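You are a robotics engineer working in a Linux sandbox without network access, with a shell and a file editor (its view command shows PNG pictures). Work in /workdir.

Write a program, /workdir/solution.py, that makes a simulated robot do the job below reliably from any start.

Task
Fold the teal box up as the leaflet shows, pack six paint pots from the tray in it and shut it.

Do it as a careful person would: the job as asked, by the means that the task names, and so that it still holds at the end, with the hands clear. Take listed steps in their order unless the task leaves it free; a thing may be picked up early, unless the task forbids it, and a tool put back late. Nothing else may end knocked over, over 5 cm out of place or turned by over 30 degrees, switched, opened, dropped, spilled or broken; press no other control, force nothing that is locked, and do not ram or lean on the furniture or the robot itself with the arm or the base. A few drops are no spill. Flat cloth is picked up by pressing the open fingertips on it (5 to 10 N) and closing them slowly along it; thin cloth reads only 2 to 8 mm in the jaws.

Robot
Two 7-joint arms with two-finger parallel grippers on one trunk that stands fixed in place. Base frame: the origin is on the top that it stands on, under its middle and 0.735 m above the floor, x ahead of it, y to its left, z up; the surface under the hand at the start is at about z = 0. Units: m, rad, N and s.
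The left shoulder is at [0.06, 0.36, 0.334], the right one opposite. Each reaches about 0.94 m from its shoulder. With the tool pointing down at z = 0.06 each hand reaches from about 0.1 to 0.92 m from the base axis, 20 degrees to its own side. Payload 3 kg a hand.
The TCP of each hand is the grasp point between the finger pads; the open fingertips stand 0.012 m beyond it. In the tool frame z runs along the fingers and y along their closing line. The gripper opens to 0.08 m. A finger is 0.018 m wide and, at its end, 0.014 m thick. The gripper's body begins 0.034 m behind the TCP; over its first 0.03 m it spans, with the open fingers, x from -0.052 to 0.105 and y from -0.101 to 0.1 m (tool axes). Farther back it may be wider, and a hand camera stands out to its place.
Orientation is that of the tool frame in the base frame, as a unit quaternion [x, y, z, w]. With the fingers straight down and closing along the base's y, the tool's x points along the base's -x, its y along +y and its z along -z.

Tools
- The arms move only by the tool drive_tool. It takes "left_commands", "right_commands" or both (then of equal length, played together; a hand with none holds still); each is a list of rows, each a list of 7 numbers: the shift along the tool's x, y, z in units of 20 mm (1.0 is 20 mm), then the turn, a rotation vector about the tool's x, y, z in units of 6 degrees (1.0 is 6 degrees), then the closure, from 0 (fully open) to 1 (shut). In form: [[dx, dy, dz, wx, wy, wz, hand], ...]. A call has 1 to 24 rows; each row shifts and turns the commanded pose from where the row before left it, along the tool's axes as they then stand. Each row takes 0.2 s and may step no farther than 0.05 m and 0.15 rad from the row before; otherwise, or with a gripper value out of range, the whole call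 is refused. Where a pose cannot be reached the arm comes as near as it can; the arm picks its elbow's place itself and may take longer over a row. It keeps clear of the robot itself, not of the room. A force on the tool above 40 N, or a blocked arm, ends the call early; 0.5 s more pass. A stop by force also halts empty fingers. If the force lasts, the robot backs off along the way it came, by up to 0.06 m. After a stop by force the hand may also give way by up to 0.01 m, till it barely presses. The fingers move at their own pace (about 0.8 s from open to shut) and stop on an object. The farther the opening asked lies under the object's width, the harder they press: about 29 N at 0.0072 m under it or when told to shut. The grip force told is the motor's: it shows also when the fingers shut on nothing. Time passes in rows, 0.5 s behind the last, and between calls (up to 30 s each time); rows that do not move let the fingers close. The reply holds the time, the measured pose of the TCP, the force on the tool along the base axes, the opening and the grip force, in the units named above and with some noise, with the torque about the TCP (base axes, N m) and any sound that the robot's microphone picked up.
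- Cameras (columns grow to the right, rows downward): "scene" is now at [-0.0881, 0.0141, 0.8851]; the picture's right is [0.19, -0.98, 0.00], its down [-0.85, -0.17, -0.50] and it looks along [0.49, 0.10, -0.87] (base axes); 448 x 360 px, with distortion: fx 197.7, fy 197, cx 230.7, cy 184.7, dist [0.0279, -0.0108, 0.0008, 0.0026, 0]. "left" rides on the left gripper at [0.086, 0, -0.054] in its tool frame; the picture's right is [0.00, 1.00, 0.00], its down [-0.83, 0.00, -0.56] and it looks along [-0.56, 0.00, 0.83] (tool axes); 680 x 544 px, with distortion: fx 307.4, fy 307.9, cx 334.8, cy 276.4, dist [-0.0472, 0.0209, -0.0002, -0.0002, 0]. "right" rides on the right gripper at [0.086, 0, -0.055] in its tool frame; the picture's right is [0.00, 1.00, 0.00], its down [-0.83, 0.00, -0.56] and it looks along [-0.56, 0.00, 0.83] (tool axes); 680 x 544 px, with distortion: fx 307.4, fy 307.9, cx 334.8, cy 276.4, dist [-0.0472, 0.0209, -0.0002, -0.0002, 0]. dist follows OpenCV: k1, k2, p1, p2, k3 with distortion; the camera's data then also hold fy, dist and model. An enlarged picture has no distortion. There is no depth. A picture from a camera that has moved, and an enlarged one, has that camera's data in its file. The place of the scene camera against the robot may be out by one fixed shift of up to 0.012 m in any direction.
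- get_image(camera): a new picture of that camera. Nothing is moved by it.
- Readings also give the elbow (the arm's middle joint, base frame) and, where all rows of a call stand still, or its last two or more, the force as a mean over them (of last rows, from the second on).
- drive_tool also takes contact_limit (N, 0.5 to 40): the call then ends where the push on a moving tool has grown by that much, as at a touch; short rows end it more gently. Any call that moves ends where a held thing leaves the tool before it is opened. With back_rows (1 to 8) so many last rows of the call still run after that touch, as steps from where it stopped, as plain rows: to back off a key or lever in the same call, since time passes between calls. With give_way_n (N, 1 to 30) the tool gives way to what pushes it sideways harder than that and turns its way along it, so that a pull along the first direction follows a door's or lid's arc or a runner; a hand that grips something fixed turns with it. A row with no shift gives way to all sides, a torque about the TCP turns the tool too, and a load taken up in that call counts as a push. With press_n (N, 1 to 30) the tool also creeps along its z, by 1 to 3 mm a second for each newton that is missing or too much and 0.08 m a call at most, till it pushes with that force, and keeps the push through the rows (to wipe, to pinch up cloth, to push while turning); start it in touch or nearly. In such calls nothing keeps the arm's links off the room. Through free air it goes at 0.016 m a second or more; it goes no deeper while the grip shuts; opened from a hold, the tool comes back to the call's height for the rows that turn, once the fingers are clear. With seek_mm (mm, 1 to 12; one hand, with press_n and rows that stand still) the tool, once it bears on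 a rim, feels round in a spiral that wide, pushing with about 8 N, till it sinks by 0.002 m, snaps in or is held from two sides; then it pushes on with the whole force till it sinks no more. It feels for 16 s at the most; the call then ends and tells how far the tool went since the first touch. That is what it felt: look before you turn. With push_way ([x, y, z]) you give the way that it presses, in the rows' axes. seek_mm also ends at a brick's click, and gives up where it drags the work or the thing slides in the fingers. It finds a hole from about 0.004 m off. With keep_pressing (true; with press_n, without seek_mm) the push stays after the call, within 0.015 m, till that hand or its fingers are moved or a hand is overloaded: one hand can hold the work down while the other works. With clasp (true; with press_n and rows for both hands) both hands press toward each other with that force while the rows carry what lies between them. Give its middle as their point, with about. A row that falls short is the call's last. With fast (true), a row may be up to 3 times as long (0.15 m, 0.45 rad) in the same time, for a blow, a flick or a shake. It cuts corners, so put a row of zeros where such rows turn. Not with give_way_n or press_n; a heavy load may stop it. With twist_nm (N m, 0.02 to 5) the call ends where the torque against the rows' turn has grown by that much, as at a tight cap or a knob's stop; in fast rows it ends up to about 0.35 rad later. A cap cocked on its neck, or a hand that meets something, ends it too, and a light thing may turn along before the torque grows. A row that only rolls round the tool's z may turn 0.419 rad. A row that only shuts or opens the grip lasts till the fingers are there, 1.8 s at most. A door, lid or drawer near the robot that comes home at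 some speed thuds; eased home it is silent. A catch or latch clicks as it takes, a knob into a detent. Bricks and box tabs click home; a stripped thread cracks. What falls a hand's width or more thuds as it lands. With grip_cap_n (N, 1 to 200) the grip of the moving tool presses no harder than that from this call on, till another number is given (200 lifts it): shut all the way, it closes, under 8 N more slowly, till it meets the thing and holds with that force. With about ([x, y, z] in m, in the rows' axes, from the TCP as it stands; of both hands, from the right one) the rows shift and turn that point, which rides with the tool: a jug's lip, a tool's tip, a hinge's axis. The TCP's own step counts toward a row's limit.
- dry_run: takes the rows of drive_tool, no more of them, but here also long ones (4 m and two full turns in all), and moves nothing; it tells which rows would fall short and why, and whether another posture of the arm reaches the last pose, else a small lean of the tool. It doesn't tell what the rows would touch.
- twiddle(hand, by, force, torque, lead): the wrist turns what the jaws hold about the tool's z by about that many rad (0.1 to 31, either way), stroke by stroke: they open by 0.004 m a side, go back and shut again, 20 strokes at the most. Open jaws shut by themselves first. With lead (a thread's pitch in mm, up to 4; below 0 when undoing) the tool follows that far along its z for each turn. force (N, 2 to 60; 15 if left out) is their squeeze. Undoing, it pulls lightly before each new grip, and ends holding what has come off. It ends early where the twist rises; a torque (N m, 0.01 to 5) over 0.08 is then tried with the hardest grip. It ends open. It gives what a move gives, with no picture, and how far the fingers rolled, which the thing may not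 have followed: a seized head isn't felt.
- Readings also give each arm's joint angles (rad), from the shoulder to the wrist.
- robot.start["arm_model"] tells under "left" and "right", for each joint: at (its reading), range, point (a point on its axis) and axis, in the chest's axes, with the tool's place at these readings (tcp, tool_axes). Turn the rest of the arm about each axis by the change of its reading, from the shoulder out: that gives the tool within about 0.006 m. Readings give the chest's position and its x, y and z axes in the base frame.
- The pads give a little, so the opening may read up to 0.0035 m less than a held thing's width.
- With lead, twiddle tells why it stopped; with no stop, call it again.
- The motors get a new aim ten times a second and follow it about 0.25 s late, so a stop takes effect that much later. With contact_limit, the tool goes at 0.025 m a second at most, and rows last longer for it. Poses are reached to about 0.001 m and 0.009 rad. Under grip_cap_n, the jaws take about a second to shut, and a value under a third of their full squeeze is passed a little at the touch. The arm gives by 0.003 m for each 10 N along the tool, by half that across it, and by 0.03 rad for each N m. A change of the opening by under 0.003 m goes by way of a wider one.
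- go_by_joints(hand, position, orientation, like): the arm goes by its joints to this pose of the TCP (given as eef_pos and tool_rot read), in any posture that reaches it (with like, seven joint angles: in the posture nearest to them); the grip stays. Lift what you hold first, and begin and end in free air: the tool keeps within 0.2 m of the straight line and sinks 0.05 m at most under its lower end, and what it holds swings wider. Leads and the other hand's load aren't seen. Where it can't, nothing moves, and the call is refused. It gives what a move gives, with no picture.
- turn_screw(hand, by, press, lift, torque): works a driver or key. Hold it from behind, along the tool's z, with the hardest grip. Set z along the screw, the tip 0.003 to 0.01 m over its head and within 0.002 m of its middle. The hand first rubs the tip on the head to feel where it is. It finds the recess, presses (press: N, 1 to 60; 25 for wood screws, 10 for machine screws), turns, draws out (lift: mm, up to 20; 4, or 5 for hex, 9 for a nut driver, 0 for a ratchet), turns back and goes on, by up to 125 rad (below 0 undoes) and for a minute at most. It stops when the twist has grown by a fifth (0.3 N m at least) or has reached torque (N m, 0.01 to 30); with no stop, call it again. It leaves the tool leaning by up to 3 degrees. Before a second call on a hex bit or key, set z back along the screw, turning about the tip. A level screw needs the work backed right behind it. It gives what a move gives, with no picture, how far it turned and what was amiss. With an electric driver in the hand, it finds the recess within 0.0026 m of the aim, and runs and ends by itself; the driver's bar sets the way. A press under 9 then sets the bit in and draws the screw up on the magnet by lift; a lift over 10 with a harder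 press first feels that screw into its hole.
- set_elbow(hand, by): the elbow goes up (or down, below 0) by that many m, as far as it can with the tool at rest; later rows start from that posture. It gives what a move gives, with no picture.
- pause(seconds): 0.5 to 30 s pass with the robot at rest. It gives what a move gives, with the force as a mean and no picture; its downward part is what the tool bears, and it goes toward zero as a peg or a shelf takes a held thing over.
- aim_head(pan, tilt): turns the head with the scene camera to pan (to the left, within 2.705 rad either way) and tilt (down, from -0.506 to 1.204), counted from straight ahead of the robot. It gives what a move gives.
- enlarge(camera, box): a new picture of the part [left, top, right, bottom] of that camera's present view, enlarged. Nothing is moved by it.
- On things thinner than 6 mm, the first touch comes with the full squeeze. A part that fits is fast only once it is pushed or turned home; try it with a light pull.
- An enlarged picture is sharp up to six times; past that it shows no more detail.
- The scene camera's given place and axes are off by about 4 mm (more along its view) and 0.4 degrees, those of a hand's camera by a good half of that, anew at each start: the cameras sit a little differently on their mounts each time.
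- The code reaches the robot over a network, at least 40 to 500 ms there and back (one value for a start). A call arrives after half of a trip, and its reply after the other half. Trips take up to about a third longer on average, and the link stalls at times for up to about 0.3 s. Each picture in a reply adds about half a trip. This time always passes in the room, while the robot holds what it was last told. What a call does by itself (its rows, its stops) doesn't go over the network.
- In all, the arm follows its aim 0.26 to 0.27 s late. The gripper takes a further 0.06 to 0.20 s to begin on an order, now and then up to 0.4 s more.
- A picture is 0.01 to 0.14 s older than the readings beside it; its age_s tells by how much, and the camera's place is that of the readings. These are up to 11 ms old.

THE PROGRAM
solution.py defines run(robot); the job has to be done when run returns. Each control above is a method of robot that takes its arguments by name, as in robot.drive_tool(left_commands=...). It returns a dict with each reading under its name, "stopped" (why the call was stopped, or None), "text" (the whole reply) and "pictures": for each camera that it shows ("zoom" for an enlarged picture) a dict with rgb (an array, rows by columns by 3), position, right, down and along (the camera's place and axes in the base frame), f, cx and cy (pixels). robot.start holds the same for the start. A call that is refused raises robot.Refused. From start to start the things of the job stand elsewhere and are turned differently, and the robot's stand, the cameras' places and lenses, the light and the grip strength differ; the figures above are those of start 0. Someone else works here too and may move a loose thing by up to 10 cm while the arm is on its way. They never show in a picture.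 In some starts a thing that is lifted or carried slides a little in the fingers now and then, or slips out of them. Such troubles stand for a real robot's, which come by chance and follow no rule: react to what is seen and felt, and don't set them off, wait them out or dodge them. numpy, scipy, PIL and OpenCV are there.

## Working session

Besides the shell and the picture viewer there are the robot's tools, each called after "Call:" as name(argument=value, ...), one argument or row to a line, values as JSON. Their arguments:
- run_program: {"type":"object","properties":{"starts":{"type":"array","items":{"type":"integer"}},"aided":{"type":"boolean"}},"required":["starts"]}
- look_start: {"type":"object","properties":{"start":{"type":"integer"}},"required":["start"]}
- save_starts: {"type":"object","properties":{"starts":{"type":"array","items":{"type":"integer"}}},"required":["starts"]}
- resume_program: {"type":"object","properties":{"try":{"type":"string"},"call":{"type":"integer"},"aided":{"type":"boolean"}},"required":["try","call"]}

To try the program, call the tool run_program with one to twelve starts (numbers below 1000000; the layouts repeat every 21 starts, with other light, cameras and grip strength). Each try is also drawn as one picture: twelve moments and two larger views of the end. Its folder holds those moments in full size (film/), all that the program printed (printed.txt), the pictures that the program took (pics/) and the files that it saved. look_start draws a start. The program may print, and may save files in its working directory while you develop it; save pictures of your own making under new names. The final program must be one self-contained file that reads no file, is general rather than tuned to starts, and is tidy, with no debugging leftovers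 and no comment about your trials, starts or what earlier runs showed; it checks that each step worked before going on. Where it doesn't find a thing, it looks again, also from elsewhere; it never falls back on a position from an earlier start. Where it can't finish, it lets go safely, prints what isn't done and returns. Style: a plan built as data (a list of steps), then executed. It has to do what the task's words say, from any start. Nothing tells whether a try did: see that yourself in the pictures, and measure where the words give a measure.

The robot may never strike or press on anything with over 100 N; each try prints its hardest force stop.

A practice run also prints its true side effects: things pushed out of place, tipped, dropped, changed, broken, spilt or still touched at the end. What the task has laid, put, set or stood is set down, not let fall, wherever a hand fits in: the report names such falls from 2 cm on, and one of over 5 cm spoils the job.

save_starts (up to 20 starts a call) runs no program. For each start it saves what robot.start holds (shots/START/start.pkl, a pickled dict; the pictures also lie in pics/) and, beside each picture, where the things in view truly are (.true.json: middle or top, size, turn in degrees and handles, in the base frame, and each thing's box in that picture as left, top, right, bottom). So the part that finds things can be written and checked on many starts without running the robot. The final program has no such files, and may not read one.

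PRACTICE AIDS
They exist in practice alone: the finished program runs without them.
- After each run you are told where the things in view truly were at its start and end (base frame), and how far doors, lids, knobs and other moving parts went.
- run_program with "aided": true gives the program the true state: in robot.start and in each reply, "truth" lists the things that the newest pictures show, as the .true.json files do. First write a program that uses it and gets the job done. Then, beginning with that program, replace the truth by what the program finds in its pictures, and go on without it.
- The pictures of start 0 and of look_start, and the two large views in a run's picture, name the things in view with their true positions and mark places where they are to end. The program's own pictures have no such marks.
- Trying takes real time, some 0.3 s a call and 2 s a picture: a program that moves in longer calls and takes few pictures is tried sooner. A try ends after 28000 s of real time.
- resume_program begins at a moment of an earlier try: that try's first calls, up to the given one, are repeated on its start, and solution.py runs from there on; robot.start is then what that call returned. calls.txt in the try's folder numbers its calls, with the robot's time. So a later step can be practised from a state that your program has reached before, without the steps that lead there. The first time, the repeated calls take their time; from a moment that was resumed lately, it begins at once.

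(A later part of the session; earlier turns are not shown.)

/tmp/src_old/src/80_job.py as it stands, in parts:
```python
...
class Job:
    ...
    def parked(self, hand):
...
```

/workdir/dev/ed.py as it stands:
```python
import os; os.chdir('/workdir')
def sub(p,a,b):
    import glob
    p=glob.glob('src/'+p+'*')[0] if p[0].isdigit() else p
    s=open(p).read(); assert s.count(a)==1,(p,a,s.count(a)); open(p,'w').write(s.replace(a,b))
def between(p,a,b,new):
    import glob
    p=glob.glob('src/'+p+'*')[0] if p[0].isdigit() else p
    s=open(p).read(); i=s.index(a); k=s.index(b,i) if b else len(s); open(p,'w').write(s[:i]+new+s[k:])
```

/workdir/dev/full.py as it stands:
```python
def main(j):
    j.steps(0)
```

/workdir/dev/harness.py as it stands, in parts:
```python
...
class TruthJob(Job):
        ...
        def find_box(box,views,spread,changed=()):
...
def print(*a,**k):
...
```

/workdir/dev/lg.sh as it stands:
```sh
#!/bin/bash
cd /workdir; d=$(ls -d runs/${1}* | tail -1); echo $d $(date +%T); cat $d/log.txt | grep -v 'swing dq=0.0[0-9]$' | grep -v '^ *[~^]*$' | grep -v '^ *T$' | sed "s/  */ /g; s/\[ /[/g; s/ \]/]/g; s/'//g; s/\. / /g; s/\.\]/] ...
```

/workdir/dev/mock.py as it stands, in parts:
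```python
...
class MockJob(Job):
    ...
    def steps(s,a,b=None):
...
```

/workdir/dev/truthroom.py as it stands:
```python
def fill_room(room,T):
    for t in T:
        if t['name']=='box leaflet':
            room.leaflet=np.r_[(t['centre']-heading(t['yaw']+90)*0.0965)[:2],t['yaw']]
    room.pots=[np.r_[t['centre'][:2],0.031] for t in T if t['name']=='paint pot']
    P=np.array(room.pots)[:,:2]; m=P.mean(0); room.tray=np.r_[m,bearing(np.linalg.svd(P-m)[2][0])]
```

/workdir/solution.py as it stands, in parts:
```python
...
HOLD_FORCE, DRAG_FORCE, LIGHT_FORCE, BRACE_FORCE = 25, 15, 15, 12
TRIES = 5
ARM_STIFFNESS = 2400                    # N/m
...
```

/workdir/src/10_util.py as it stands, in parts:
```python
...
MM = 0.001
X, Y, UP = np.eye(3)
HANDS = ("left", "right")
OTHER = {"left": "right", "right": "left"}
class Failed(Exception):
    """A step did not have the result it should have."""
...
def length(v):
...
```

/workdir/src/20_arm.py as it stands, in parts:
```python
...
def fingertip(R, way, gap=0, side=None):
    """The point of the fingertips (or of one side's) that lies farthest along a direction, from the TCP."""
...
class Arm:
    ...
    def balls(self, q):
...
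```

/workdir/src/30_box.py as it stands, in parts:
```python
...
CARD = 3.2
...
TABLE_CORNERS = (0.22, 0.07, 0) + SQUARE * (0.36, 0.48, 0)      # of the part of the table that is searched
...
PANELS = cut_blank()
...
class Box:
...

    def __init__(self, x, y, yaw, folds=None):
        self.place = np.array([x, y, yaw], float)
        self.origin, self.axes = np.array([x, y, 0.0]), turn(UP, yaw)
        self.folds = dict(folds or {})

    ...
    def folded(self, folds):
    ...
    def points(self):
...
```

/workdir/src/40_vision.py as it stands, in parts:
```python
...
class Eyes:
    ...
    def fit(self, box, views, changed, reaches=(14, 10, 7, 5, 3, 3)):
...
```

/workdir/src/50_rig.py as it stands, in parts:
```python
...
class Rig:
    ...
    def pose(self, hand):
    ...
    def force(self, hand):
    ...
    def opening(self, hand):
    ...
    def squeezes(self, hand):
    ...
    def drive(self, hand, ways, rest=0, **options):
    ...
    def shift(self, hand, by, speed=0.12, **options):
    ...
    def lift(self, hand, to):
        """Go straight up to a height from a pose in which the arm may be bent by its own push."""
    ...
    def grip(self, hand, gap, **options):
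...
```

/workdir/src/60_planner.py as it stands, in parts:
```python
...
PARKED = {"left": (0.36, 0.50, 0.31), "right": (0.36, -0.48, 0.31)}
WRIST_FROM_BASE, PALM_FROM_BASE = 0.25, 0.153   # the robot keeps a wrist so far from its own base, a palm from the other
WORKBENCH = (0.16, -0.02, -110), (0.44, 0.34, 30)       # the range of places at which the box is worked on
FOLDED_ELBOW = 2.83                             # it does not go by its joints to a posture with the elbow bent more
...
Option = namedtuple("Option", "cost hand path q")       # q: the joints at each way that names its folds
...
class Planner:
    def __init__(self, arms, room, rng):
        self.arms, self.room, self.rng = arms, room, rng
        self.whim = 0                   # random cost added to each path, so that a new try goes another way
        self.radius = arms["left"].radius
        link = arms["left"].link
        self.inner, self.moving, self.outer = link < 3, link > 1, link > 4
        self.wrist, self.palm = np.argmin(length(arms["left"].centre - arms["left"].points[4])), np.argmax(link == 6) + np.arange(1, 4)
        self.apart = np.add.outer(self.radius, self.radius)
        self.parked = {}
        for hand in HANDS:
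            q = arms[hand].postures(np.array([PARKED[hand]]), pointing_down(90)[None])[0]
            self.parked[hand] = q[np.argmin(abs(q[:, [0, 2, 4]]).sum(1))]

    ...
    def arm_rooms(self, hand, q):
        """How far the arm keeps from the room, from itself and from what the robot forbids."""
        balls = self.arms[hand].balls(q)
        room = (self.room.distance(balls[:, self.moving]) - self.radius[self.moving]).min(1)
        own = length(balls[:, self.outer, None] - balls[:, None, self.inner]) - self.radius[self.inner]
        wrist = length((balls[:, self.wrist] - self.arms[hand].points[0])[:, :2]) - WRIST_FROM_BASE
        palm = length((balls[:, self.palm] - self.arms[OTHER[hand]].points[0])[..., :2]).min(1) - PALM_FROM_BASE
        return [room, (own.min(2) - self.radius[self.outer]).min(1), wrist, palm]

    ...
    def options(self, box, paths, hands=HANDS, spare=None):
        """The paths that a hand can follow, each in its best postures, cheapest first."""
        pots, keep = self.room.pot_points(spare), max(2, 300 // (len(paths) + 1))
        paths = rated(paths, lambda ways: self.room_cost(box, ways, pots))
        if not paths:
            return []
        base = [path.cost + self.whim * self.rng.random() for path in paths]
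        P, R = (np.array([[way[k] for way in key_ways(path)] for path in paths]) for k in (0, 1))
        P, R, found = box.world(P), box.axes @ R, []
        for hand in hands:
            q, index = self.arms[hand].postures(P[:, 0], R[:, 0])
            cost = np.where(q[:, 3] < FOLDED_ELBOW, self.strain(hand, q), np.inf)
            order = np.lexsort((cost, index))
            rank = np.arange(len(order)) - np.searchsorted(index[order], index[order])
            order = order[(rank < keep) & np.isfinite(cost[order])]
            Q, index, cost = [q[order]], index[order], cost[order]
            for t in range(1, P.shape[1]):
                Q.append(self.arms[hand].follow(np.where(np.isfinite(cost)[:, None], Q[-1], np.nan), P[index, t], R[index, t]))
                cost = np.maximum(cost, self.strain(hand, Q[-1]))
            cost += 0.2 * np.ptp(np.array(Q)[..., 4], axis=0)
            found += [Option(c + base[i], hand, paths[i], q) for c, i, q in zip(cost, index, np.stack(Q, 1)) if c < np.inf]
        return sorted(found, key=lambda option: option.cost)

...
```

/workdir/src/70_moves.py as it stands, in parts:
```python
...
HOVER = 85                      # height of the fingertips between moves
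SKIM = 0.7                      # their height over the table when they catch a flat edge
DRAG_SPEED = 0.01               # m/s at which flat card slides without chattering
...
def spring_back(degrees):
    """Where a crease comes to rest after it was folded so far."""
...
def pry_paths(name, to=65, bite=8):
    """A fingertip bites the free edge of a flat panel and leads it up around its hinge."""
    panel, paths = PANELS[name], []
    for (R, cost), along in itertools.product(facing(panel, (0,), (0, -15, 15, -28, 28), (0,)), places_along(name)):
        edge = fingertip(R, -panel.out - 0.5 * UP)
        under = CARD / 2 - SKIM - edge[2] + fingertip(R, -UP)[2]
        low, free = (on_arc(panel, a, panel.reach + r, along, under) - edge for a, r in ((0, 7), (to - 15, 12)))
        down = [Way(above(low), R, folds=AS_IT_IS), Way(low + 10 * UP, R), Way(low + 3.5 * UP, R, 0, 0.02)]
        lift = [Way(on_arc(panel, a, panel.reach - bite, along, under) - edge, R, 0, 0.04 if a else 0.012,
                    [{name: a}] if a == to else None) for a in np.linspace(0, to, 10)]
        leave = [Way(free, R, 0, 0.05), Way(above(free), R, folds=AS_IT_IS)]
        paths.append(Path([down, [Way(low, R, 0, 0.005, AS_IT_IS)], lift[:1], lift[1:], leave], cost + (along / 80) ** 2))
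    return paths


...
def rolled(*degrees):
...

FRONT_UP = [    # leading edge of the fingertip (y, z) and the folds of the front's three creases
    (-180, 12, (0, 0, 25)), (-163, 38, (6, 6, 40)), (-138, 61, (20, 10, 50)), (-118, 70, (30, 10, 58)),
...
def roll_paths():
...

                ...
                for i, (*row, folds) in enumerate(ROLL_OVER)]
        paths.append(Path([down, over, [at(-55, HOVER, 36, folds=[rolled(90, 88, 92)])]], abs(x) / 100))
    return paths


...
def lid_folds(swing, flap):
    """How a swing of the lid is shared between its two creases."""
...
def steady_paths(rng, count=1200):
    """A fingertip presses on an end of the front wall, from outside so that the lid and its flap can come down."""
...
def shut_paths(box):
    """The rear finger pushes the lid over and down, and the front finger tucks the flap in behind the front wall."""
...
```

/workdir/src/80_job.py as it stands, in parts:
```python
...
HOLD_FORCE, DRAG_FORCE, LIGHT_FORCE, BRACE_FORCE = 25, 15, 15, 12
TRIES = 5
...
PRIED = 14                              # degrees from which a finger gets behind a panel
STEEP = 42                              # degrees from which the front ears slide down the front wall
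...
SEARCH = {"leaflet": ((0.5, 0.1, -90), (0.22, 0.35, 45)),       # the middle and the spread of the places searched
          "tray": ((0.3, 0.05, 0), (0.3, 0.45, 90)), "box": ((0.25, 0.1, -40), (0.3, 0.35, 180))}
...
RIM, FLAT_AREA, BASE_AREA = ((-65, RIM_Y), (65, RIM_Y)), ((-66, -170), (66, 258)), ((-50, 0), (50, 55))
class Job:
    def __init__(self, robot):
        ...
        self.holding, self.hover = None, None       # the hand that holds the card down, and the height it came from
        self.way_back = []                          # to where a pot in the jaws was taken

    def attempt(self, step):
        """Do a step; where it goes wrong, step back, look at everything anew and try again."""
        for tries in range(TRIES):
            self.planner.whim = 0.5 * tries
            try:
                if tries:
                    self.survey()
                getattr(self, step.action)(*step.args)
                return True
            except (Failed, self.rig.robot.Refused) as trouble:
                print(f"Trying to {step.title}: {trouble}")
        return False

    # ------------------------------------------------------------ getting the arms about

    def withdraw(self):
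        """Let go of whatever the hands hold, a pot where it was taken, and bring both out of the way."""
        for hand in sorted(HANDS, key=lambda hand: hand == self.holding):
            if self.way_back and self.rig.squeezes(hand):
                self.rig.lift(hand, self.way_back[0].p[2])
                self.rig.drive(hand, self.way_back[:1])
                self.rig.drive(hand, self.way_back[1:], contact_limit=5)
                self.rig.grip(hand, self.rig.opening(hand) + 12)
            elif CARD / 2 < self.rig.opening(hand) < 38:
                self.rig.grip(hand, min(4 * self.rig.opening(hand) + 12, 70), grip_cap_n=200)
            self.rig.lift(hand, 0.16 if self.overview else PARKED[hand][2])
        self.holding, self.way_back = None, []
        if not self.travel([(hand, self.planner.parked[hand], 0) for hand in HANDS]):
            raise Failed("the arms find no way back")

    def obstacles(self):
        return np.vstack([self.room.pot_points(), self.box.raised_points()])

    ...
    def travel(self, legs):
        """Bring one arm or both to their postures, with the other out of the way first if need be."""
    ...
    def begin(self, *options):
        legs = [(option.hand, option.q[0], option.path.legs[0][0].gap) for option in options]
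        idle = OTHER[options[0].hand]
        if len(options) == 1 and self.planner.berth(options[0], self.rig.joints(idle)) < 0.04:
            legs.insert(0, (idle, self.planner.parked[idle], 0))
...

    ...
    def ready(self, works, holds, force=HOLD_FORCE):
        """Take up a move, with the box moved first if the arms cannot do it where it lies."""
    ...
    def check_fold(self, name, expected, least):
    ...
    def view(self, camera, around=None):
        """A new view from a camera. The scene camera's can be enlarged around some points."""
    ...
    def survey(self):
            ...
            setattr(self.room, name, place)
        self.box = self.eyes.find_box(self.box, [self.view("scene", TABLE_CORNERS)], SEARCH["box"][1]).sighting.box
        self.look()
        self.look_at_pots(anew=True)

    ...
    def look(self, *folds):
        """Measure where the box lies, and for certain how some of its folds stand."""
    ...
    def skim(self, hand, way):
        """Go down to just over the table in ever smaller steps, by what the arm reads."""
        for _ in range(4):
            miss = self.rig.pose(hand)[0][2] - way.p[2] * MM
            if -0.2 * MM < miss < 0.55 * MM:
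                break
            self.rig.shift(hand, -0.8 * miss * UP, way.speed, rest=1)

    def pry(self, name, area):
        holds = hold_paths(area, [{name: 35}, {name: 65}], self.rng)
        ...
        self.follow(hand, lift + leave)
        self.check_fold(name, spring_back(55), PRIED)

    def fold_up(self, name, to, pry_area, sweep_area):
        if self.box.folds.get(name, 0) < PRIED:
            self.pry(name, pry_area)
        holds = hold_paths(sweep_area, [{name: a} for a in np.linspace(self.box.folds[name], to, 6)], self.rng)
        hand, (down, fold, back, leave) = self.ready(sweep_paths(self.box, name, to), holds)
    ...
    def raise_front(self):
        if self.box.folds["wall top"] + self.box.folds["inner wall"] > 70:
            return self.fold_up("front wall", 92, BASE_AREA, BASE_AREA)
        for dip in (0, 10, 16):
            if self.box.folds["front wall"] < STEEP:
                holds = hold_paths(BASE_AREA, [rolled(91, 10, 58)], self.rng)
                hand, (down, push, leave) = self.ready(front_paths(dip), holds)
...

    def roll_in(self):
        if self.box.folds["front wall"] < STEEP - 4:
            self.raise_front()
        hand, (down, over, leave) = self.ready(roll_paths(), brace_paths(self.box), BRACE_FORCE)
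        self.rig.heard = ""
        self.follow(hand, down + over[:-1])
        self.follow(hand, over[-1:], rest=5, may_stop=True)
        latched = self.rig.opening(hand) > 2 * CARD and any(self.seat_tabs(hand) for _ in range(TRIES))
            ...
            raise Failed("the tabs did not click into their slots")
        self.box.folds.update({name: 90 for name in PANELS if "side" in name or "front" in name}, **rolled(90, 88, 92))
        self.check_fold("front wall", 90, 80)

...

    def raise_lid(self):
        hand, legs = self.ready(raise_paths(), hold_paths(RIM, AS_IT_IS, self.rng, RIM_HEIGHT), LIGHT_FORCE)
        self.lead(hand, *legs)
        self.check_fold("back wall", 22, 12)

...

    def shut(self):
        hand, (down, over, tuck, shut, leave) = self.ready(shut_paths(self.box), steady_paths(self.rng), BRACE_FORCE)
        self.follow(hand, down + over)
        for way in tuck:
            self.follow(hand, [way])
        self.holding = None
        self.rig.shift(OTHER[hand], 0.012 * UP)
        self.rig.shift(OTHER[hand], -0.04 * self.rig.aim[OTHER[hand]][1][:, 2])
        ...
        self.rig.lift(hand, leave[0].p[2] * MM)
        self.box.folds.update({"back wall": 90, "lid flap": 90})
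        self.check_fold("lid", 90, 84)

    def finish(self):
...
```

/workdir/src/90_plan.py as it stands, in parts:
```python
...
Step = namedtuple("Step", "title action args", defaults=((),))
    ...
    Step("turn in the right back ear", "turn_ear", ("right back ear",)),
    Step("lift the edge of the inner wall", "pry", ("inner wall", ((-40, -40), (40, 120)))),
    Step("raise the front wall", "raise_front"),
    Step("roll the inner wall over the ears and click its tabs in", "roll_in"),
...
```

```bash
cd /workdir; sed -n '/^class Sighting/,/def find_plate/p' src/40_vision.py
```

```text
class Sighting:
    """A state of the box, compared with the borders of the teal in some views."""

    def __init__(self, box, views, reach=4):
        self.box, self.views = box, views
        R, t = (np.array(column) for column in zip(*box.frames().values()))
        self.R, self.t = box.axes @ R, box.world(t)
        self.edges = [self.match(view, reach) for view in views]
        self.panels = np.concatenate([edges.panels for edges in self.edges])
        self.met = np.exp(-(np.concatenate([edges.misses for edges in self.edges]) / 3) ** 2)
        self.score, self.agreement = np.sum(self.met - 0.35), self.met.sum() / (len(self.met) + 10)

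    def cast(self, view, pixels):
        """Which panel each pixel should show, or -1, and whether it should be teal."""
        normals = SLAB_PLANES[..., :3] @ inverse(self.R)
        ahead = SLAB_PLANES[..., 3] * MM + apply(normals, self.t - view.position)
        slope = normals.astype(np.float32) @ view.rays(pixels).T.astype(np.float32) + np.float32(1e-9)
        depth = ahead[..., None].astype(np.float32) / slope
        entries = np.where(slope < 0, depth, 0)
        entry = entries.max(1)
        entry[entry >= np.where(slope < 0, np.inf, depth).min(1)] = np.inf
        panel, each = entry.argmin(0), np.arange(len(pixels))
        hit = np.isfinite(entry[panel, each])
        return np.where(hit, panel, -1), hit & SLAB_TEAL[panel, entries[panel, :, each].argmax(1)]

    def match(self, view, reach):
        points = apply(self.R[EDGE_PANEL], EDGE_POINTS * MM) + self.t[EDGE_PANEL]
        pixels = view.pixels(points)
        normals = unit(view.pixels(points + apply(self.R[EDGE_PANEL], EDGE_DIRECTIONS * MM)) - pixels + 1e-9) @ [[0, 1], [-1, 0]]
        seen = np.flatnonzero(view.shows(points))
        (panel, teal), (other_panel, other_teal) = (self.cast(view, pixels[seen] + side * normals[seen]) for side in (-0.4, 0.4))
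        normals[seen[other_teal]] *= -1
        seen = seen[(teal != other_teal) & ((panel == EDGE_PANEL[seen]) | (other_panel == EDGE_PANEL[seen]))]
        seen = seen[self.cast(view, pixels[seen] - 3 * normals[seen])[1] & ~self.cast(view, pixels[seen] + 1.5 * normals[seen])[1]]
        steps = np.arange(-reach - 2, reach + 2.1, 0.5)
        lines = pixels[:, None] + steps[:, None] * normals[:, None]
        greener, inside, clear = (sample(image, lines)[seen] for image in (view.greener, view.teal, view.clear))
        drop = greener[:, 1:-5] - greener[:, 5:-1]
        before, peak, after = drop[:, :-2], drop[:, 1:-1], drop[:, 2:]
        ends = ((peak >= before) & (peak > after) & (peak > 0.25 * greener[:, :-8]) & (inside[:, :-8] > 0.5)
                & (inside[:, 7:-1] < 0.8) & (clear[:, 4:-4] > 0.99))
        misses = np.where(ends, steps[4:-4] + (after - before) / (4 * np.maximum(2 * peak - before - after, 1e-6)), 1000)
        misses = misses[np.arange(len(seen)), abs(misses).argmin(1)]
        return Edges(points[seen], EDGE_PANEL[seen], pixels[seen], normals[seen], misses)

    def equations(self, tolerance):
        """The weighted misses, and how they change with the box's place, its folds and the cameras' mounts."""
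        hinges = apply(self.R[1:], np.array([PANELS[name].hinge for name in FOLDS]) * MM) + self.t[1:]
        axes = apply(self.R[1:], np.cross([PANELS[name].out for name in FOLDS], UP))
        blocks = []
        for view, (points, panels, pixels, normals, misses) in zip(self.views, self.edges):
            local = (points - view.position) @ view.axes
            slope = np.column_stack([view.f * normals, np.sum((view.centre - pixels) * normals, 1)]) / local[:, 2:]
            pull = slope @ view.axes.T
            yaw = np.cross(points - self.box.origin, pull)[:, 2]
            folds = np.sum(np.cross(points[:, None] - hinges, pull[:, None]) * axes, 2) * MOVED_BY[panels]
            mounts = np.zeros((len(points), 6 * len(CAMERAS)))
            mounts[:, 6 * view.camera:6 * view.camera + 6] = -np.hstack([slope, np.cross(local, slope)])
            weight = np.maximum(1 - (misses / tolerance) ** 2, 0) / EDGE_DOUBT
            blocks.append(weight[:, None] * np.column_stack([pull[:, :2], np.radians(yaw), np.radians(folds), mounts, misses]))
        table = np.vstack(blocks)
        return table[:, :-1], table[:, -1]


class Fit(namedtuple("Fit", "sighting doubt fold_doubts mounts knowledge")):
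    """A sighting at its best, how uncertain its place and its folds are, and what is known of the mounts with it."""

    def sure(self, folds=()):
        return self.sighting.agreement > 0.62 and self.doubt < 0.002 and all(self.fold_doubts[name] < 3 for name in folds)


class Eyes:
    """Finds things in views, and learns from the box how each camera really sits on its mount."""

    def __init__(self, rng):
        self.rng = rng
        self.mounts, self.knowledge = np.zeros((len(CAMERAS), 6)), np.diag(MOUNT_DOUBT.ravel() ** -2)

    def fit(self, box, views, changed, reaches=(14, 10, 7, 5, 3, 3)):
        folds = np.array([box.folds.get(name, 0) for name in FOLDS])
        prior = np.concatenate([box.place, folds * (folds > 2), self.mounts.ravel()])
        doubt = np.array([0.02, 0.02, 5, *np.where(np.isin(FOLDS, changed), 12, np.where(folds > 2, 4, 0.1))])
        known, state, own = linalg.block_diag(np.diag(doubt ** -2), self.knowledge), prior, len(doubt)
        for reach in (*reaches, None):
            box = Box(*state[:3], zip(FOLDS, state[3:]))
            for view in views:
                view.correct(state[own:].reshape(-1, 6))
            if reach:
                J, misses = Sighting(box, views, reach).equations(reach)
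                covariance = np.linalg.inv(J.T @ J + known)
                state = state + covariance @ (J.T @ misses + known @ (prior - state))
        doubt = np.sqrt(np.diag(np.linalg.inv((J.T @ J + known)[:own, :own])))
        return Fit(Sighting(box, views), length(doubt[:3] * PLACE_SCALE), dict(zip(FOLDS, doubt[3:])),
                   state[own:].reshape(-1, 6), np.linalg.inv(covariance[own:, own:]))

    def find_box(self, box, views, spread, changed=()):
        """The best fit within a spread of places around the box. A fold that changed, or that fits badly, is tried at all angles."""
        def better(old, new):
            return new if new.sighting.score > old.sighting.score and new.sighting.met.sum() > old.sighting.met.sum() + 3 else old

        fit = self.fit(box, views, changed)
        if fit.sighting.agreement < 0.75:
            layers = [(view, cv2.GaussianBlur((view.teal - 0.5) * view.clear, (0, 0), 2)) for view in views]
            points = box.local(box.points())[::7] * MM
            for twist in range(20 - spread[2], spread[2], 40):
                place = best_place(layers, points, np.ones(len(points)), box.place + twist * UP, (*spread[:2], 20), self.rng)
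                fit = better(fit, self.fit(box.moved(place), views, changed))
        for index, name in enumerate(FOLDS, 1):
            found = fit.sighting
            met = found.met[found.panels == index]
            if met.sum() < 0.5 * len(met) + (5 if name in changed else -3):
                boxes = [found.box.folded({name: angle}) for angle in range(0, 121, 4)]
                fit = better(fit, self.fit(max(boxes, key=lambda box: Sighting(box, views).score), views, changed, (7, 5, 3, 3)))
        return fit

    def find_plate(self, name, view, middle, spread):
```

```bash
cd /workdir; python3 - <<'EOF'
exec(open('/workdir/dev/ed.py').read())
# planner
sub('60','''WRIST_FROM_BASE, PALM_FROM_BASE = 0.25, 0.153   # the robot keeps a wrist so far from its own base, a palm from the other
''','''WRIST_FROM_BASE = 0.25                          # the robot keeps a wrist so far from its own base,
PALM_FROM_BASE = 0.153, 0.153, 0.153, 0.126     # and the palm's three balls and the camera so far from the other one
''')
sub('60','np.argmax(link == 6) + np.arange(1, 4)','np.argmax(link == 6) + (1, 2, 3, 6)')
sub('60','''palm = length((balls[:, self.palm] - self.arms[OTHER[hand]].points[0])[..., :2]).min(1) - PALM_FROM_BASE''',
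 '''palm = (length((balls[:, self.palm] - self.arms[OTHER[hand]].points[0])[..., :2]) - PALM_FROM_BASE).min(1)''')
sub('60','''        self.whim = 0                   # random cost added to each path, so that a new try goes another way
''','''        self.shunned = []               # options that went wrong, so that a new try goes another way
''')
sub('60','''        base = [path.cost + self.whim * self.rng.random() for path in paths]
''','')
sub('60','''            found += [Option(c + base[i], hand''','''            for option in self.shunned:
                cost += (option.hand == hand) * np.maximum(1.5 - 2 * length(Q[0] - option.q[0]), 0)
            found += [Option(c + paths[i].cost, hand''')
# moves
sub('70','''        under = CARD / 2 - SKIM - edge[2] + fingertip(R, -UP)[2]
''','''        under = CARD / 2 - SKIM - 2 * abs(R[2, 0]) - edge[2] + fingertip(R, -UP)[2]
''')
sub('70','lift[:1], lift[1:], leave], cost + (along / 80) ** 2))','lift[:1], lift[1:], leave], 1.5 * cost + (along / 80) ** 2))')
sub('70','SKIM = 0.7 ','SKIM = 0.8 ')
# job
between('80','    def attempt(self, step):','    def obstacles(self):','''    def attempt(self, step):
        """Do a step; where it goes wrong, step back, look at everything anew and try again."""
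        self.planner.shunned, self.guesses = [], []
        for tries in range(TRIES):
            try:
                if tries:
                    self.survey()
                getattr(self, step.action)(*step.args)
                return True
            except (Failed, self.rig.robot.Refused) as trouble:
                print(f"Trying to {step.title}: {trouble}")
                self.planner.shunned += self.begun[-1:]
        return False

    # ------------------------------------------------------------ getting the arms about

    def withdraw(self):
        """Let go of whatever the hands hold, a pot where it was taken, and bring both out of the way."""
        for hand in sorted(HANDS, key=lambda hand: hand == self.holding):
            if self.way_back and self.rig.squeezes(hand):
                self.rig.lift(hand, self.way_back[0].p[2])
                self.rig.drive(hand, self.way_back[:1])
                self.rig.drive(hand, self.way_back[1:], contact_limit=5)
                self.rig.grip(hand, self.rig.opening(hand) + 12)
            elif CARD / 2 < self.rig.opening(hand) < 38:
                self.rig.grip(hand, min(4 * self.rig.opening(hand) + 12, 70))
            self.rig.lift(hand, self.headroom[hand])
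        self.holding, self.way_back, self.headroom = None, [], dict.fromkeys(HANDS, 0.16)
        if not self.travel([(hand, self.planner.parked[hand], 0) for hand in HANDS]):
            raise Failed("the arms find no way back")

''')
sub('80','''        self.way_back = []                          # to where a pot in the jaws was taken
''','''        self.way_back = []                          # to where a pot in the jaws was taken
        self.headroom = dict.fromkeys(HANDS, 0.31)  # how high each hand has to rise to be clear of everything
        self.begun, self.guesses = (), []           # the latest options, and states in which a failed step may leave the box
''')
sub('80','''        idle = OTHER[options[0].hand]
''','''        self.begun, idle = options, OTHER[options[0].hand]
''')
sub('80','''        self.box = self.eyes.find_box(self.box, [self.view("scene", TABLE_CORNERS)], SEARCH["box"][1]).sighting.box
        self.look()
''','''        views = [self.view("scene", TABLE_CORNERS)]
        fits = [self.eyes.find_box(self.box.folded(guess), views, SEARCH["box"][1], list(guess)) for guess in [{}] + self.guesses]
        self.box = max((fit.sighting for fit in fits), key=lambda sighting: sighting.score).box
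        self.look()
''')
sub('80','''        """Go down to just over the table in ever smaller steps, by what the arm reads."""
        for _ in range(4):
            miss = self.rig.pose(hand)[0][2] - way.p[2] * MM
            if -0.2 * MM < miss < 0.55 * MM:
                break
            self.rig.shift(hand, -0.8 * miss * UP, way.speed, rest=1)
''','''        """Go down to just over the table in ever smaller steps, by what the arm reads and feels."""
        height = way.p[2] * MM
        for _ in range(7):
            z = self.rig.pose(hand)[0][2]
            if self.rig.force(hand)[2] > 1.8:
                height = max(height, z + 0.5 * MM)
            if -0.2 * MM < z - height < 0.5 * MM:
                break
            self.rig.shift(hand, 0.8 * (height - z) * UP, way.speed, rest=3)
        if self.rig.force(hand)[2] > 3:
            raise Failed("the fingertip came down on something")
''')
sub('80','''        self.check_fold(name, spring_back(55), PRIED)

    def fold_up(self, name, to, pry_area, sweep_area):
        if self.box.folds.get(name, 0) < PRIED:
            self.pry(name, pry_area)
''','''        self.check_fold(name, spring_back(55), least)

    def fold_up(self, name, to, pry_area, sweep_area):
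        if self.box.folds[name] > spring_back(to) - 6:
            return
        if self.box.folds[name] < PRIED:
            self.pry(name, pry_area)
''')
sub('80','def pry(self, name, area):','def pry(self, name, area, least=PRIED):')
sub('80','''            return self.fold_up("front wall", 92, BASE_AREA, BASE_AREA)
''','''            return self.fold_up("front wall", 92, BASE_AREA, BASE_AREA)
        if sum(self.box.folds[name] for name in LATCHED) < PRIED - 3:
            self.pry("inner wall", ((-40, -40), (40, 120)), PRIED - 5)
''')
sub('80','''    def roll_in(self):
        if self.box.folds["front wall"] < STEEP - 4:
            self.raise_front()
''','''    def roll_in(self):
        if self.box.folds["front wall"] > 85 and "click" in self.rig.heard:
            return
        if self.box.folds["front wall"] < STEEP - 4:
            self.raise_front()
        self.guesses = [LATCHED, rolled(48, 36, 72), rolled(45, 60, 40), rolled(5, 90, 25)]
''')
sub('80','''        self.box.folds.update({name: 90 for name in PANELS if "side" in name or "front" in name}, **rolled(90, 88, 92))''',
'''        self.box.folds.update({name: 90 for name in PANELS if "side" in name or "front" in name}, **LATCHED)''')
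sub('70','folds=[rolled(90, 88, 92)]','folds=[LATCHED]')
sub('70','''FRONT_UP = [ ''','''LATCHED = rolled(90, 88, 92)
FRONT_UP = [ ''')
sub('80','''    def raise_lid(self):
''','''    def raise_lid(self):
        if self.box.folds["back wall"] > 12:
            return
''')
sub('80','''    def shut(self):
        hand, (down, over, tuck, shut, leave) = self.ready(shut_paths(self.box), steady_paths(self.rng), BRACE_FORCE)
''','''    def shut(self):
        if self.box.folds["lid"] > 84:
            return
        hand, (down, over, tuck, shut, leave) = self.ready(shut_paths(self.box), steady_paths(self.rng), BRACE_FORCE)
        self.guesses = [{"back wall": 38, "lid": angle, "lid flap": 55} for angle in (5, 25, 45)] + [lid_folds(180, 90)]
        self.headroom[hand] = 0.29
''')
sub('80','''        self.box.folds.update({"back wall": 90, "lid flap": 90})
        self.check_fold("lid", 90, 84)
''','''        self.box.folds.update({"back wall": 90, "lid flap": 90})
        self.check_fold("lid", 90, 84)
''')
sub('90','''    Step("lift the edge of the inner wall", "pry", ("inner wall", ((-40, -40), (40, 120)))),
''','')
EOF
grep -n "whim" dev/*.py src/*.py; grep -n "def pry" -A9 src/80_job.py | head -12; cat dev/mockall.sh; (dev/mockall.sh 5 8 >/dev/null 2>&1 &) ; sleep 240; tail -n 5 my/mock/5.txt my/mock/8.txt | cut -c1-200
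```

```text
310:    def pry(self, name, area, least=PRIED):
311-        holds = hold_paths(area, [{name: 35}, {name: 65}], self.rng)
312-        hand, (down, low, bite, lift, leave) = self.ready(pry_paths(name), holds)
313-        self.follow(hand, down, rest=1)
314-        self.skim(hand, *low)
315-        self.follow(hand, bite, rest=2)
316-        self.follow(hand, lift + leave)
317-        self.check_fold(name, spring_back(55), least)
318-
319-    def fold_up(self, name, to, pry_area, sweep_area):
#!/bin/bash
cd /workdir; mkdir -p my/mock; export OMP_NUM_THREADS=1 OPENBLAS_NUM_THREADS=1
echo "$@" | tr ' ' '\n' | xargs -P 2 -I{} sh -c 'python3 dev/mock.py dev/full.py {} > my/mock/{}.txt 2>&1'
==> my/mock/5.txt <==
                                            ~~~~~~~~~~~~~~~~~~~~^^^^^^^^^^
  File "/workdir/src/80_job.py", line 320, in fold_up
    if self.box.folds[name] > spring_back(to) - 6:
       ~~~~~~~~~~~~~~^^^^^^
KeyError: 'left side'

==> my/mock/8.txt <==
                                            ~~~~~~~~~~~~~~~~~~~~^^^^^^^^^^
  File "/workdir/src/80_job.py", line 320, in fold_up
    if self.box.folds[name] > spring_back(to) - 6:
       ~~~~~~~~~~~~~~^^^^^^
KeyError: 'left side'
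```

```bash
cd /workdir; python3 - <<'EOF'
exec(open('/workdir/dev/ed.py').read())
import re,glob
sub('30','def __init__(self, x, y, yaw, folds=None):','def __init__(self, x, y, yaw, folds=()):')
sub('30','self.folds = dict(folds or {})','self.folds = {**dict.fromkeys(PANELS, 0), **dict(folds)}')
for f in glob.glob('src/*.py'):
    s=open(f).read(); t=re.sub(r'folds\.get\(([^,]+), 0\)',r'folds[\1]',s)
    if t!=s: open(f,'w').write(t)
EOF
grep -n "Box(.*None" dev/*.py | head; grep -h '^== 1[01] ' runs/089_start47/log.txt; (dev/mockall.sh 5 8 >/dev/null 2>&1 &) ; sleep 150; tail -n 4 my/mock/5.txt my/mock/8.txt | cut -c1-200
```

```text
== 10 turn in the right back ear call 404 real 1326 cpu 113
== 11 lift the edge of the inner wall call 428 real 1381 cpu 116
==> my/mock/5.txt <==
                                            ~~~~~~~~~~~~~~~~~~~~^^^^^^^^^^
  File "/workdir/src/80_job.py", line 364, in roll_in
    raise Failed("the tabs did not click into their slots")
Failed: the tabs did not click into their slots

==> my/mock/8.txt <==
                                            ~~~~~~~~~~~~~~~~~~~~^^^^^^^^^^
  File "/workdir/src/80_job.py", line 364, in roll_in
    raise Failed("the tabs did not click into their slots")
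Failed: the tabs did not click into their slots
```

```bash
cd /workdir; grep -n "opening\|heard" dev/mock.py | cut -c1-220; grep -B1 -A1 '== 11' my/mock/5.txt my/mock/8.txt | cut -c1-220; cat > dev/x.py <<'EOF'
def main(j):
    j.steps(11,13)
EOF
python3 dev/mk.py dev/x.py 089_start47 428; sed -i 's/^TRIES = 5/TRIES = 2/' solution.py
```

```text
9:        r=dict(stopped=None,text='',time=s.t,heard='click'); s.n+=1
11:            p,R=s.aim[h]; r.update({h+'_eef_pos':p,h+'_tool_rot':Rotation.from_matrix(R).as_quat(),h+'_joint angles':s.q[h],h+'_opening':s.o[h],h+'_force':[0,0,0],h+'_grip_force':0})
my/mock/5.txt- l c0.58 p[44. 49.] cam95 lean[-6. -3.] gap0  r c0.59 p[ -15. -191.] cam-90 lean[ -0. -23.] gap0 
my/mock/5.txt:== 11 raise the front wall t=551 calls 239 cpu 73 [ 0.331  0.121 22.957]
my/mock/5.txt- l c1.46 p[ 0. 88.] cam90 lean[-0. 21.] gap42  r c0.13 p[   0. -177.] cam180 lean[ -0. -14.] gap46 
--
my/mock/8.txt- l c0.68 p[45. 87.] cam136 lean[-13.  -2.] gap80  r c0.34 p[  15. -189.] cam-90 lean[ -0. -12.] gap0 
my/mock/8.txt:== 11 raise the front wall t=453 calls 189 cpu 30 [ 0.355  0.2   -2.   ]
my/mock/8.txt- l c1.73 p[ 0. 88.] cam90 lean[-0. 21.] gap42  r c0.19 p[   0. -177.] cam180 lean[ -0. -14.] gap46 
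089_start47 428 688.5
```

```bash
cd /workdir; grep -n "s\.o\[" dev/mock.py | cut -c1-260
```

```text
11:            p,R=s.aim[h]; r.update({h+'_eef_pos':p,h+'_tool_rot':Rotation.from_matrix(R).as_quat(),h+'_joint angles':s.q[h],h+'_opening':s.o[h],h+'_force':[0,0,0],h+'_grip_force':0})
18:                s.aim[h]=p,R=p+R@r[:3]*0.02,R@Rotation.from_rotvec(np.array(r[3:6])*6,degrees=True).as_matrix(); s.o[h]=0.08*(1-r[6]); s.t+=0.2
```

Call:
resume_program(
  try="089_start47",
  call=428,
  aided=true,
)

```text
start 47: the program ran to its end; ended at 790 s after 52 calls; force stops 1, the hardest at 40 N; side effects: none; picture: runs/090_start47/film.png
truly, at the start (base frame, m): teal box middle [0.141, 0.18, 0.002], turned -93.0 degrees; paint pot middle [0.105, -0.131, 0.018], turned -108.0 degrees; teal box inside top [0.143, 0.18, 0.003], turned -93.0 degrees; paint pot middle [0.255, -0.093, 0.018], turned -106.0 degrees; paint pot middle [0.173, -0.145, 0.018], turned -120.0 degrees; paint pot middle [0.242, -0.159, 0.018], turned -92.0 degrees; paint pot middle [0.118, -0.065, 0.018], turned -122.0 degrees; paint pot middle [0.187, -0.079, 0.018], turned -94.0 degrees; box leaflet middle [0.565, 0.191, 0.133], turned -77.0 degrees; teal box lid flap middle [0.432, 0.163, 0.002], turned to 0.0 degrees (shut 90.0, open 0.0); teal box lid middle [0.34, 0.168, 0.002], turned to 0.0 degrees (shut 90.0, open 0.0); teal box left lid wing middle [0.349, 0.267, 0.002], turned to 0.0 degrees (shut 90.0, open 0.0); teal box right lid wing middle [0.337, 0.069, 0.002], turned to 0.0 degrees (shut 90.0, open 0.0); folded blue t-shirt middle [0.275, -0.517, 0.031], turned -89.0 degrees; folded green t-shirt middle [0.278, -0.513, 0.01], turned -91.0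 degrees; teal box back wall middle [0.243, 0.174, 0.002], turned to -0.0 degrees (shut 90.0, open 0.0)
truly, at the end (base frame, m): teal box middle [0.337, 0.129, 0.002], turned 24.0 degrees; paint pot middle [0.105, -0.131, 0.018], turned -108.0 degrees; teal box inside top [0.336, 0.131, 0.003], turned 24.0 degrees; paint pot middle [0.255, -0.093, 0.018], turned -106.0 degrees; paint pot middle [0.173, -0.145, 0.018], turned -120.0 degrees; paint pot middle [0.242, -0.159, 0.018], turned -92.0 degrees; paint pot middle [0.118, -0.065, 0.018], turned -122.0 degrees; paint pot middle [0.187, -0.079, 0.018], turned -94.0 degrees; teal box wall top middle [0.367, 0.062, 0.053], turned to 83.8 degrees (shut 90.0, open 0.0); teal box inner wall middle [0.366, 0.065, 0.028], turned to 95.3 degrees (shut 90.0, open 0.0); teal box front wall middle [0.369, 0.059, 0.027], turned to 89.5 degrees (shut 90.0, open 0.0); teal box left front ear middle [0.317, 0.039, 0.028], turned to 89.6 degrees (shut 90.0, open 0.0); teal box left back ear middle [0.251, 0.18, 0.028], turned to 71.4 degrees (shut 90.0, open 0.0); teal box right back ear middle [0.355, 0.228, 0.028], turned to 71.4 degrees (shut 90.0, open 0.0); teal box right front ear middle [0.418, 0.085, 0.028], turned to 89.6 degrees (shut 90.0, open 0.0); teal box back wall middle [0.295, 0.222, 0.002], turned to -0.0 degrees (shut 90.0, open 0.0)
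truly, parts that move: teal box lid flap turns from 90 (shut) to 0 (open) degrees: 0 at the start, 0 to 0.3 on the way, 0.3 at the end; teal box lid turns from 90 (shut) to 0 (open) degrees: 0 at the start, -0.1 to 2.1 on the way, -0.1 at the end; teal box left lid wing turns from 90 (shut) to 0 (open) degrees: 0 at the start, 0 to 0.2 on the way, 0.2 at the end; teal box right lid wing turns from 90 (shut) to 0 (open) degrees: 0 at the start, 0 to 0.3 on the way, 0.3 at the end; teal box back wall turns from 90 (shut) to 0 (open) degrees: -0 at the start, -2 to 2.7 on the way, -0 at the end; teal box left back ear turns from 90 (shut) to 0 (open) degrees: 0 at the start, -3.3 to 140.9 on the way, 71.4 at the end; teal box left side turns from 90 (shut) to 0 (open) degrees: -0 at the start, -0 to 136.2 on the way, 91.4 at the end; teal box right back ear turns from 90 (shut) to 0 (open) degrees: 0 at the start, -2.6 to 140.3 on the way, 71.4 at the end
```

```bash
cd /workdir; dev/lg.sh 090 | grep -E ' V|!!|==' | cut -c1-170; python3 dev/latch.py 090 30
```

```text
 V441 a0.80 n367 d0.5 [335 129 24] e[-0.7 -0.5 0] WT=0(-6) IW=18(+7) LS=74 LFE=74 LBE=71 RS=72 RFE=75 RBE=72 
 V450 a0.82 n325 d0.5 [335 129 24] e[-0.1 -0.6 0] FW=46(+3) WT=0(-19) IW=31(+17) LS=71 
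== 11 raise the front wall call 450 real 819 cpu 3
 V461 a0.86 n330 d0.4 [335 129 24] e[-0.4 -0.6 -0.1] WT=0(-19) IW=32(+17) 
 V480 a0.83 n289 d0.5 [338 129 25] e[0.6 -0 0.2] FW=91 WT=87(+3) IW=91(-5) LS=89(-3) LFE=90 RS=90 RFE=90 
== 12 roll the inner wall over the ears and click its tabs in call 480 real 908 cpu 5
462 l p -0 91.3 54.4 F2 10 o40.8 g0 | 43.3 19.1 S33.8 91.1 90.7 73 74  
463 l p12 -0 91.5 53.8 F2 11 o40.3 g0 | 43.3 19.0 S33.7 91.4 91.2 73 74  
464 r p -0 -85.7 64.7 F-5 1 o46.8 g0 | 90.5 34.5 S56.0 91.4 91.2 90 90  
465 r p -0 -69.8 56.1 F-1 2 o16.1 g10 | 90.5 91.6 S145.3 91.4 91.2 90 90  
466 r p -0 -71.4 56.5 F-1 6 o11.8 g34 | 90.4 97.5 S157.1 91.4 91.2 90 90  
467 r p -1 -64.2 54.1 F-2 1 o29.9 g1 | 88.4 86.0 S122.5 91.4 91.2 90 90  
468 r p -1 -65.0 28.8 F1 2 o29.9 g0 | 88.8 96.9 S152.5 91.4 91.2 90 90  
469 r p -0 -73.5 28.6 F2 5 o9.0 g34 | 90.0 70.2 S180.1 91.4 91.2 90 90  
470 l p -0 92.1 94.4 F1 -0 o41.6 g0 | 90.0 70.3 S180.1 91.4 91.2 90 90  
471 r p -1 -70.1 27.7 F0 0 o17.4 g1 | 88.9 75.2 S169.0 91.4 91.2 90 90  
472 r p5 -1 -69.9 21.5 F-0 3 o17.2 g9 | 89.0 75.8 S169.9 91.4 91.2 90 90  
473 r p3 -2 -73.6 21.2 F-0 3 o9.2 g20 | 89.7 77.9 S180.4 91.4 91.2 90 90  
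474 r p30 -1 -73.3 20.5 F-5 28 o9.2 g21 | 89.7 82.1 S180.5 91.4 91.2 90 90 click, click 
```

```bash
cd /workdir && ls && wc -l src/*.py && cat dev/full.py && cat dev/mk.py && cat src/90_plan.py
```

```text
dev
mocks
my
pics
runs
shots
solution.py
src
start0
    65 src/10_util.py
   153 src/20_arm.py
   200 src/30_box.py
   271 src/40_vision.py
   127 src/50_rig.py
   263 src/60_planner.py
   354 src/70_moves.py
   476 src/80_job.py
    42 src/90_plan.py
  1951 total
def main(j):
    j.steps(0)
# usage: mk.py exp.py [run call]...
import sys,glob,pickle,os
os.chdir('/workdir')
s=''.join(open(f).read() for f in sorted(glob.glob('src/*.py')))
states=[]
for run,n0 in zip(sys.argv[2::2],sys.argv[3::2]):
    d=glob.glob('runs/'+run)[0]; n0=int(n0); S=dict(eval(l) for l in open(d+'/states.txt')); fh=open(d+'/rec.pkl','rb')
    while 1:
        try: n,name,kw,r=pickle.load(fh)
        except EOFError: break
        if n>n0: break
        if isinstance(r,dict) and 'left_eef_pos' in r: t=r['time']
    states.append((t+3,n0,S[min(S,key=lambda k:abs(k-n0))])); print(run,n0,t)
s+='\nMODEL=%r\nSTATES=%r\nSTATE=None\nN0=0\n'%(pickle.load(open('shots/0/start.pkl','rb'))['arm_model'],states)
s+=open('dev/truthroom.py').read()+open('dev/harness.py').read()+open(sys.argv[1]).read()
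compile(s,'solution','exec'); open('solution.py','w').write(s)


# ---------------------------------------------------------------- the plan

Step = namedtuple("Step", "title action args", defaults=((),))

PLAN = [
    Step("find the box, the pots and the leaflet", "survey"),
    Step("measure the blank from close by", "calibrate", (90, 270)),
    Step("bring the blank within reach of both hands", "bring", (0.30, 0.19, -15)),
    Step("measure the blank from several sides", "calibrate", (0, 90, 180, 270)),
    Step("fold up the left side", "fold_up", ("left side", 142, ((-55, -35), (30, 35)), ((-20, -62), (65, 62)))),
    Step("fold up the right side", "fold_up", ("right side", 142, ((-30, -35), (55, 35)), ((-60, -62), (20, 62)))),
    Step("turn in the left front ear", "turn_ear", ("left front ear",)),
    Step("turn in the right front ear", "turn_ear", ("right front ear",)),
    Step("bring the back ears and the front within reach", "bring", (0.355, 0.20, -2)),
    Step("turn in the left back ear", "turn_ear", ("left back ear",)),
    Step("turn in the right back ear", "turn_ear", ("right back ear",)),
    Step("raise the front wall", "raise_front"),
    Step("roll the inner wall over the ears and click its tabs in", "roll_in"),
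    Step("bring the lid within reach", "bring", (0.225, 0.095, -42)),
    Step("fold up the right wing", "fold_up", ("right lid wing", 170, *[((-60, 150), (20, 250))] * 2)),
    Step("fold up the left wing", "fold_up", ("left lid wing", 170, *[((-20, 150), (60, 250))] * 2)),
    Step("fold up the flap", "fold_up", ("lid flap", 115, *[((-45, 135), (45, 225))] * 2)),
    Step("bring the box between the arms", "bring", (0.37, 0.12, -2)),
    Step("crease the left back ear", "clamp_ear", ("left back ear",)),
    Step("crease the right back ear", "clamp_ear", ("right back ear",)),
    Step("raise the back wall", "raise_lid"),
    *(Step(f"pack pot {count}", "pack", (count,)) for count in range(1, POTS + 1)),
    Step("shut the lid", "shut"),
    Step("take the hands away and see that the box stays shut", "finish"),
]


def run(robot):
    job = Job(robot)
    for index, step in enumerate(PLAN):
        if not job.attempt(step):
            job.attempt(Step("let go", "withdraw"))
            print("Not done:", "; ".join(step.title for step in PLAN[index:]))
            return
    print("The box is folded, packed and shut.")
```

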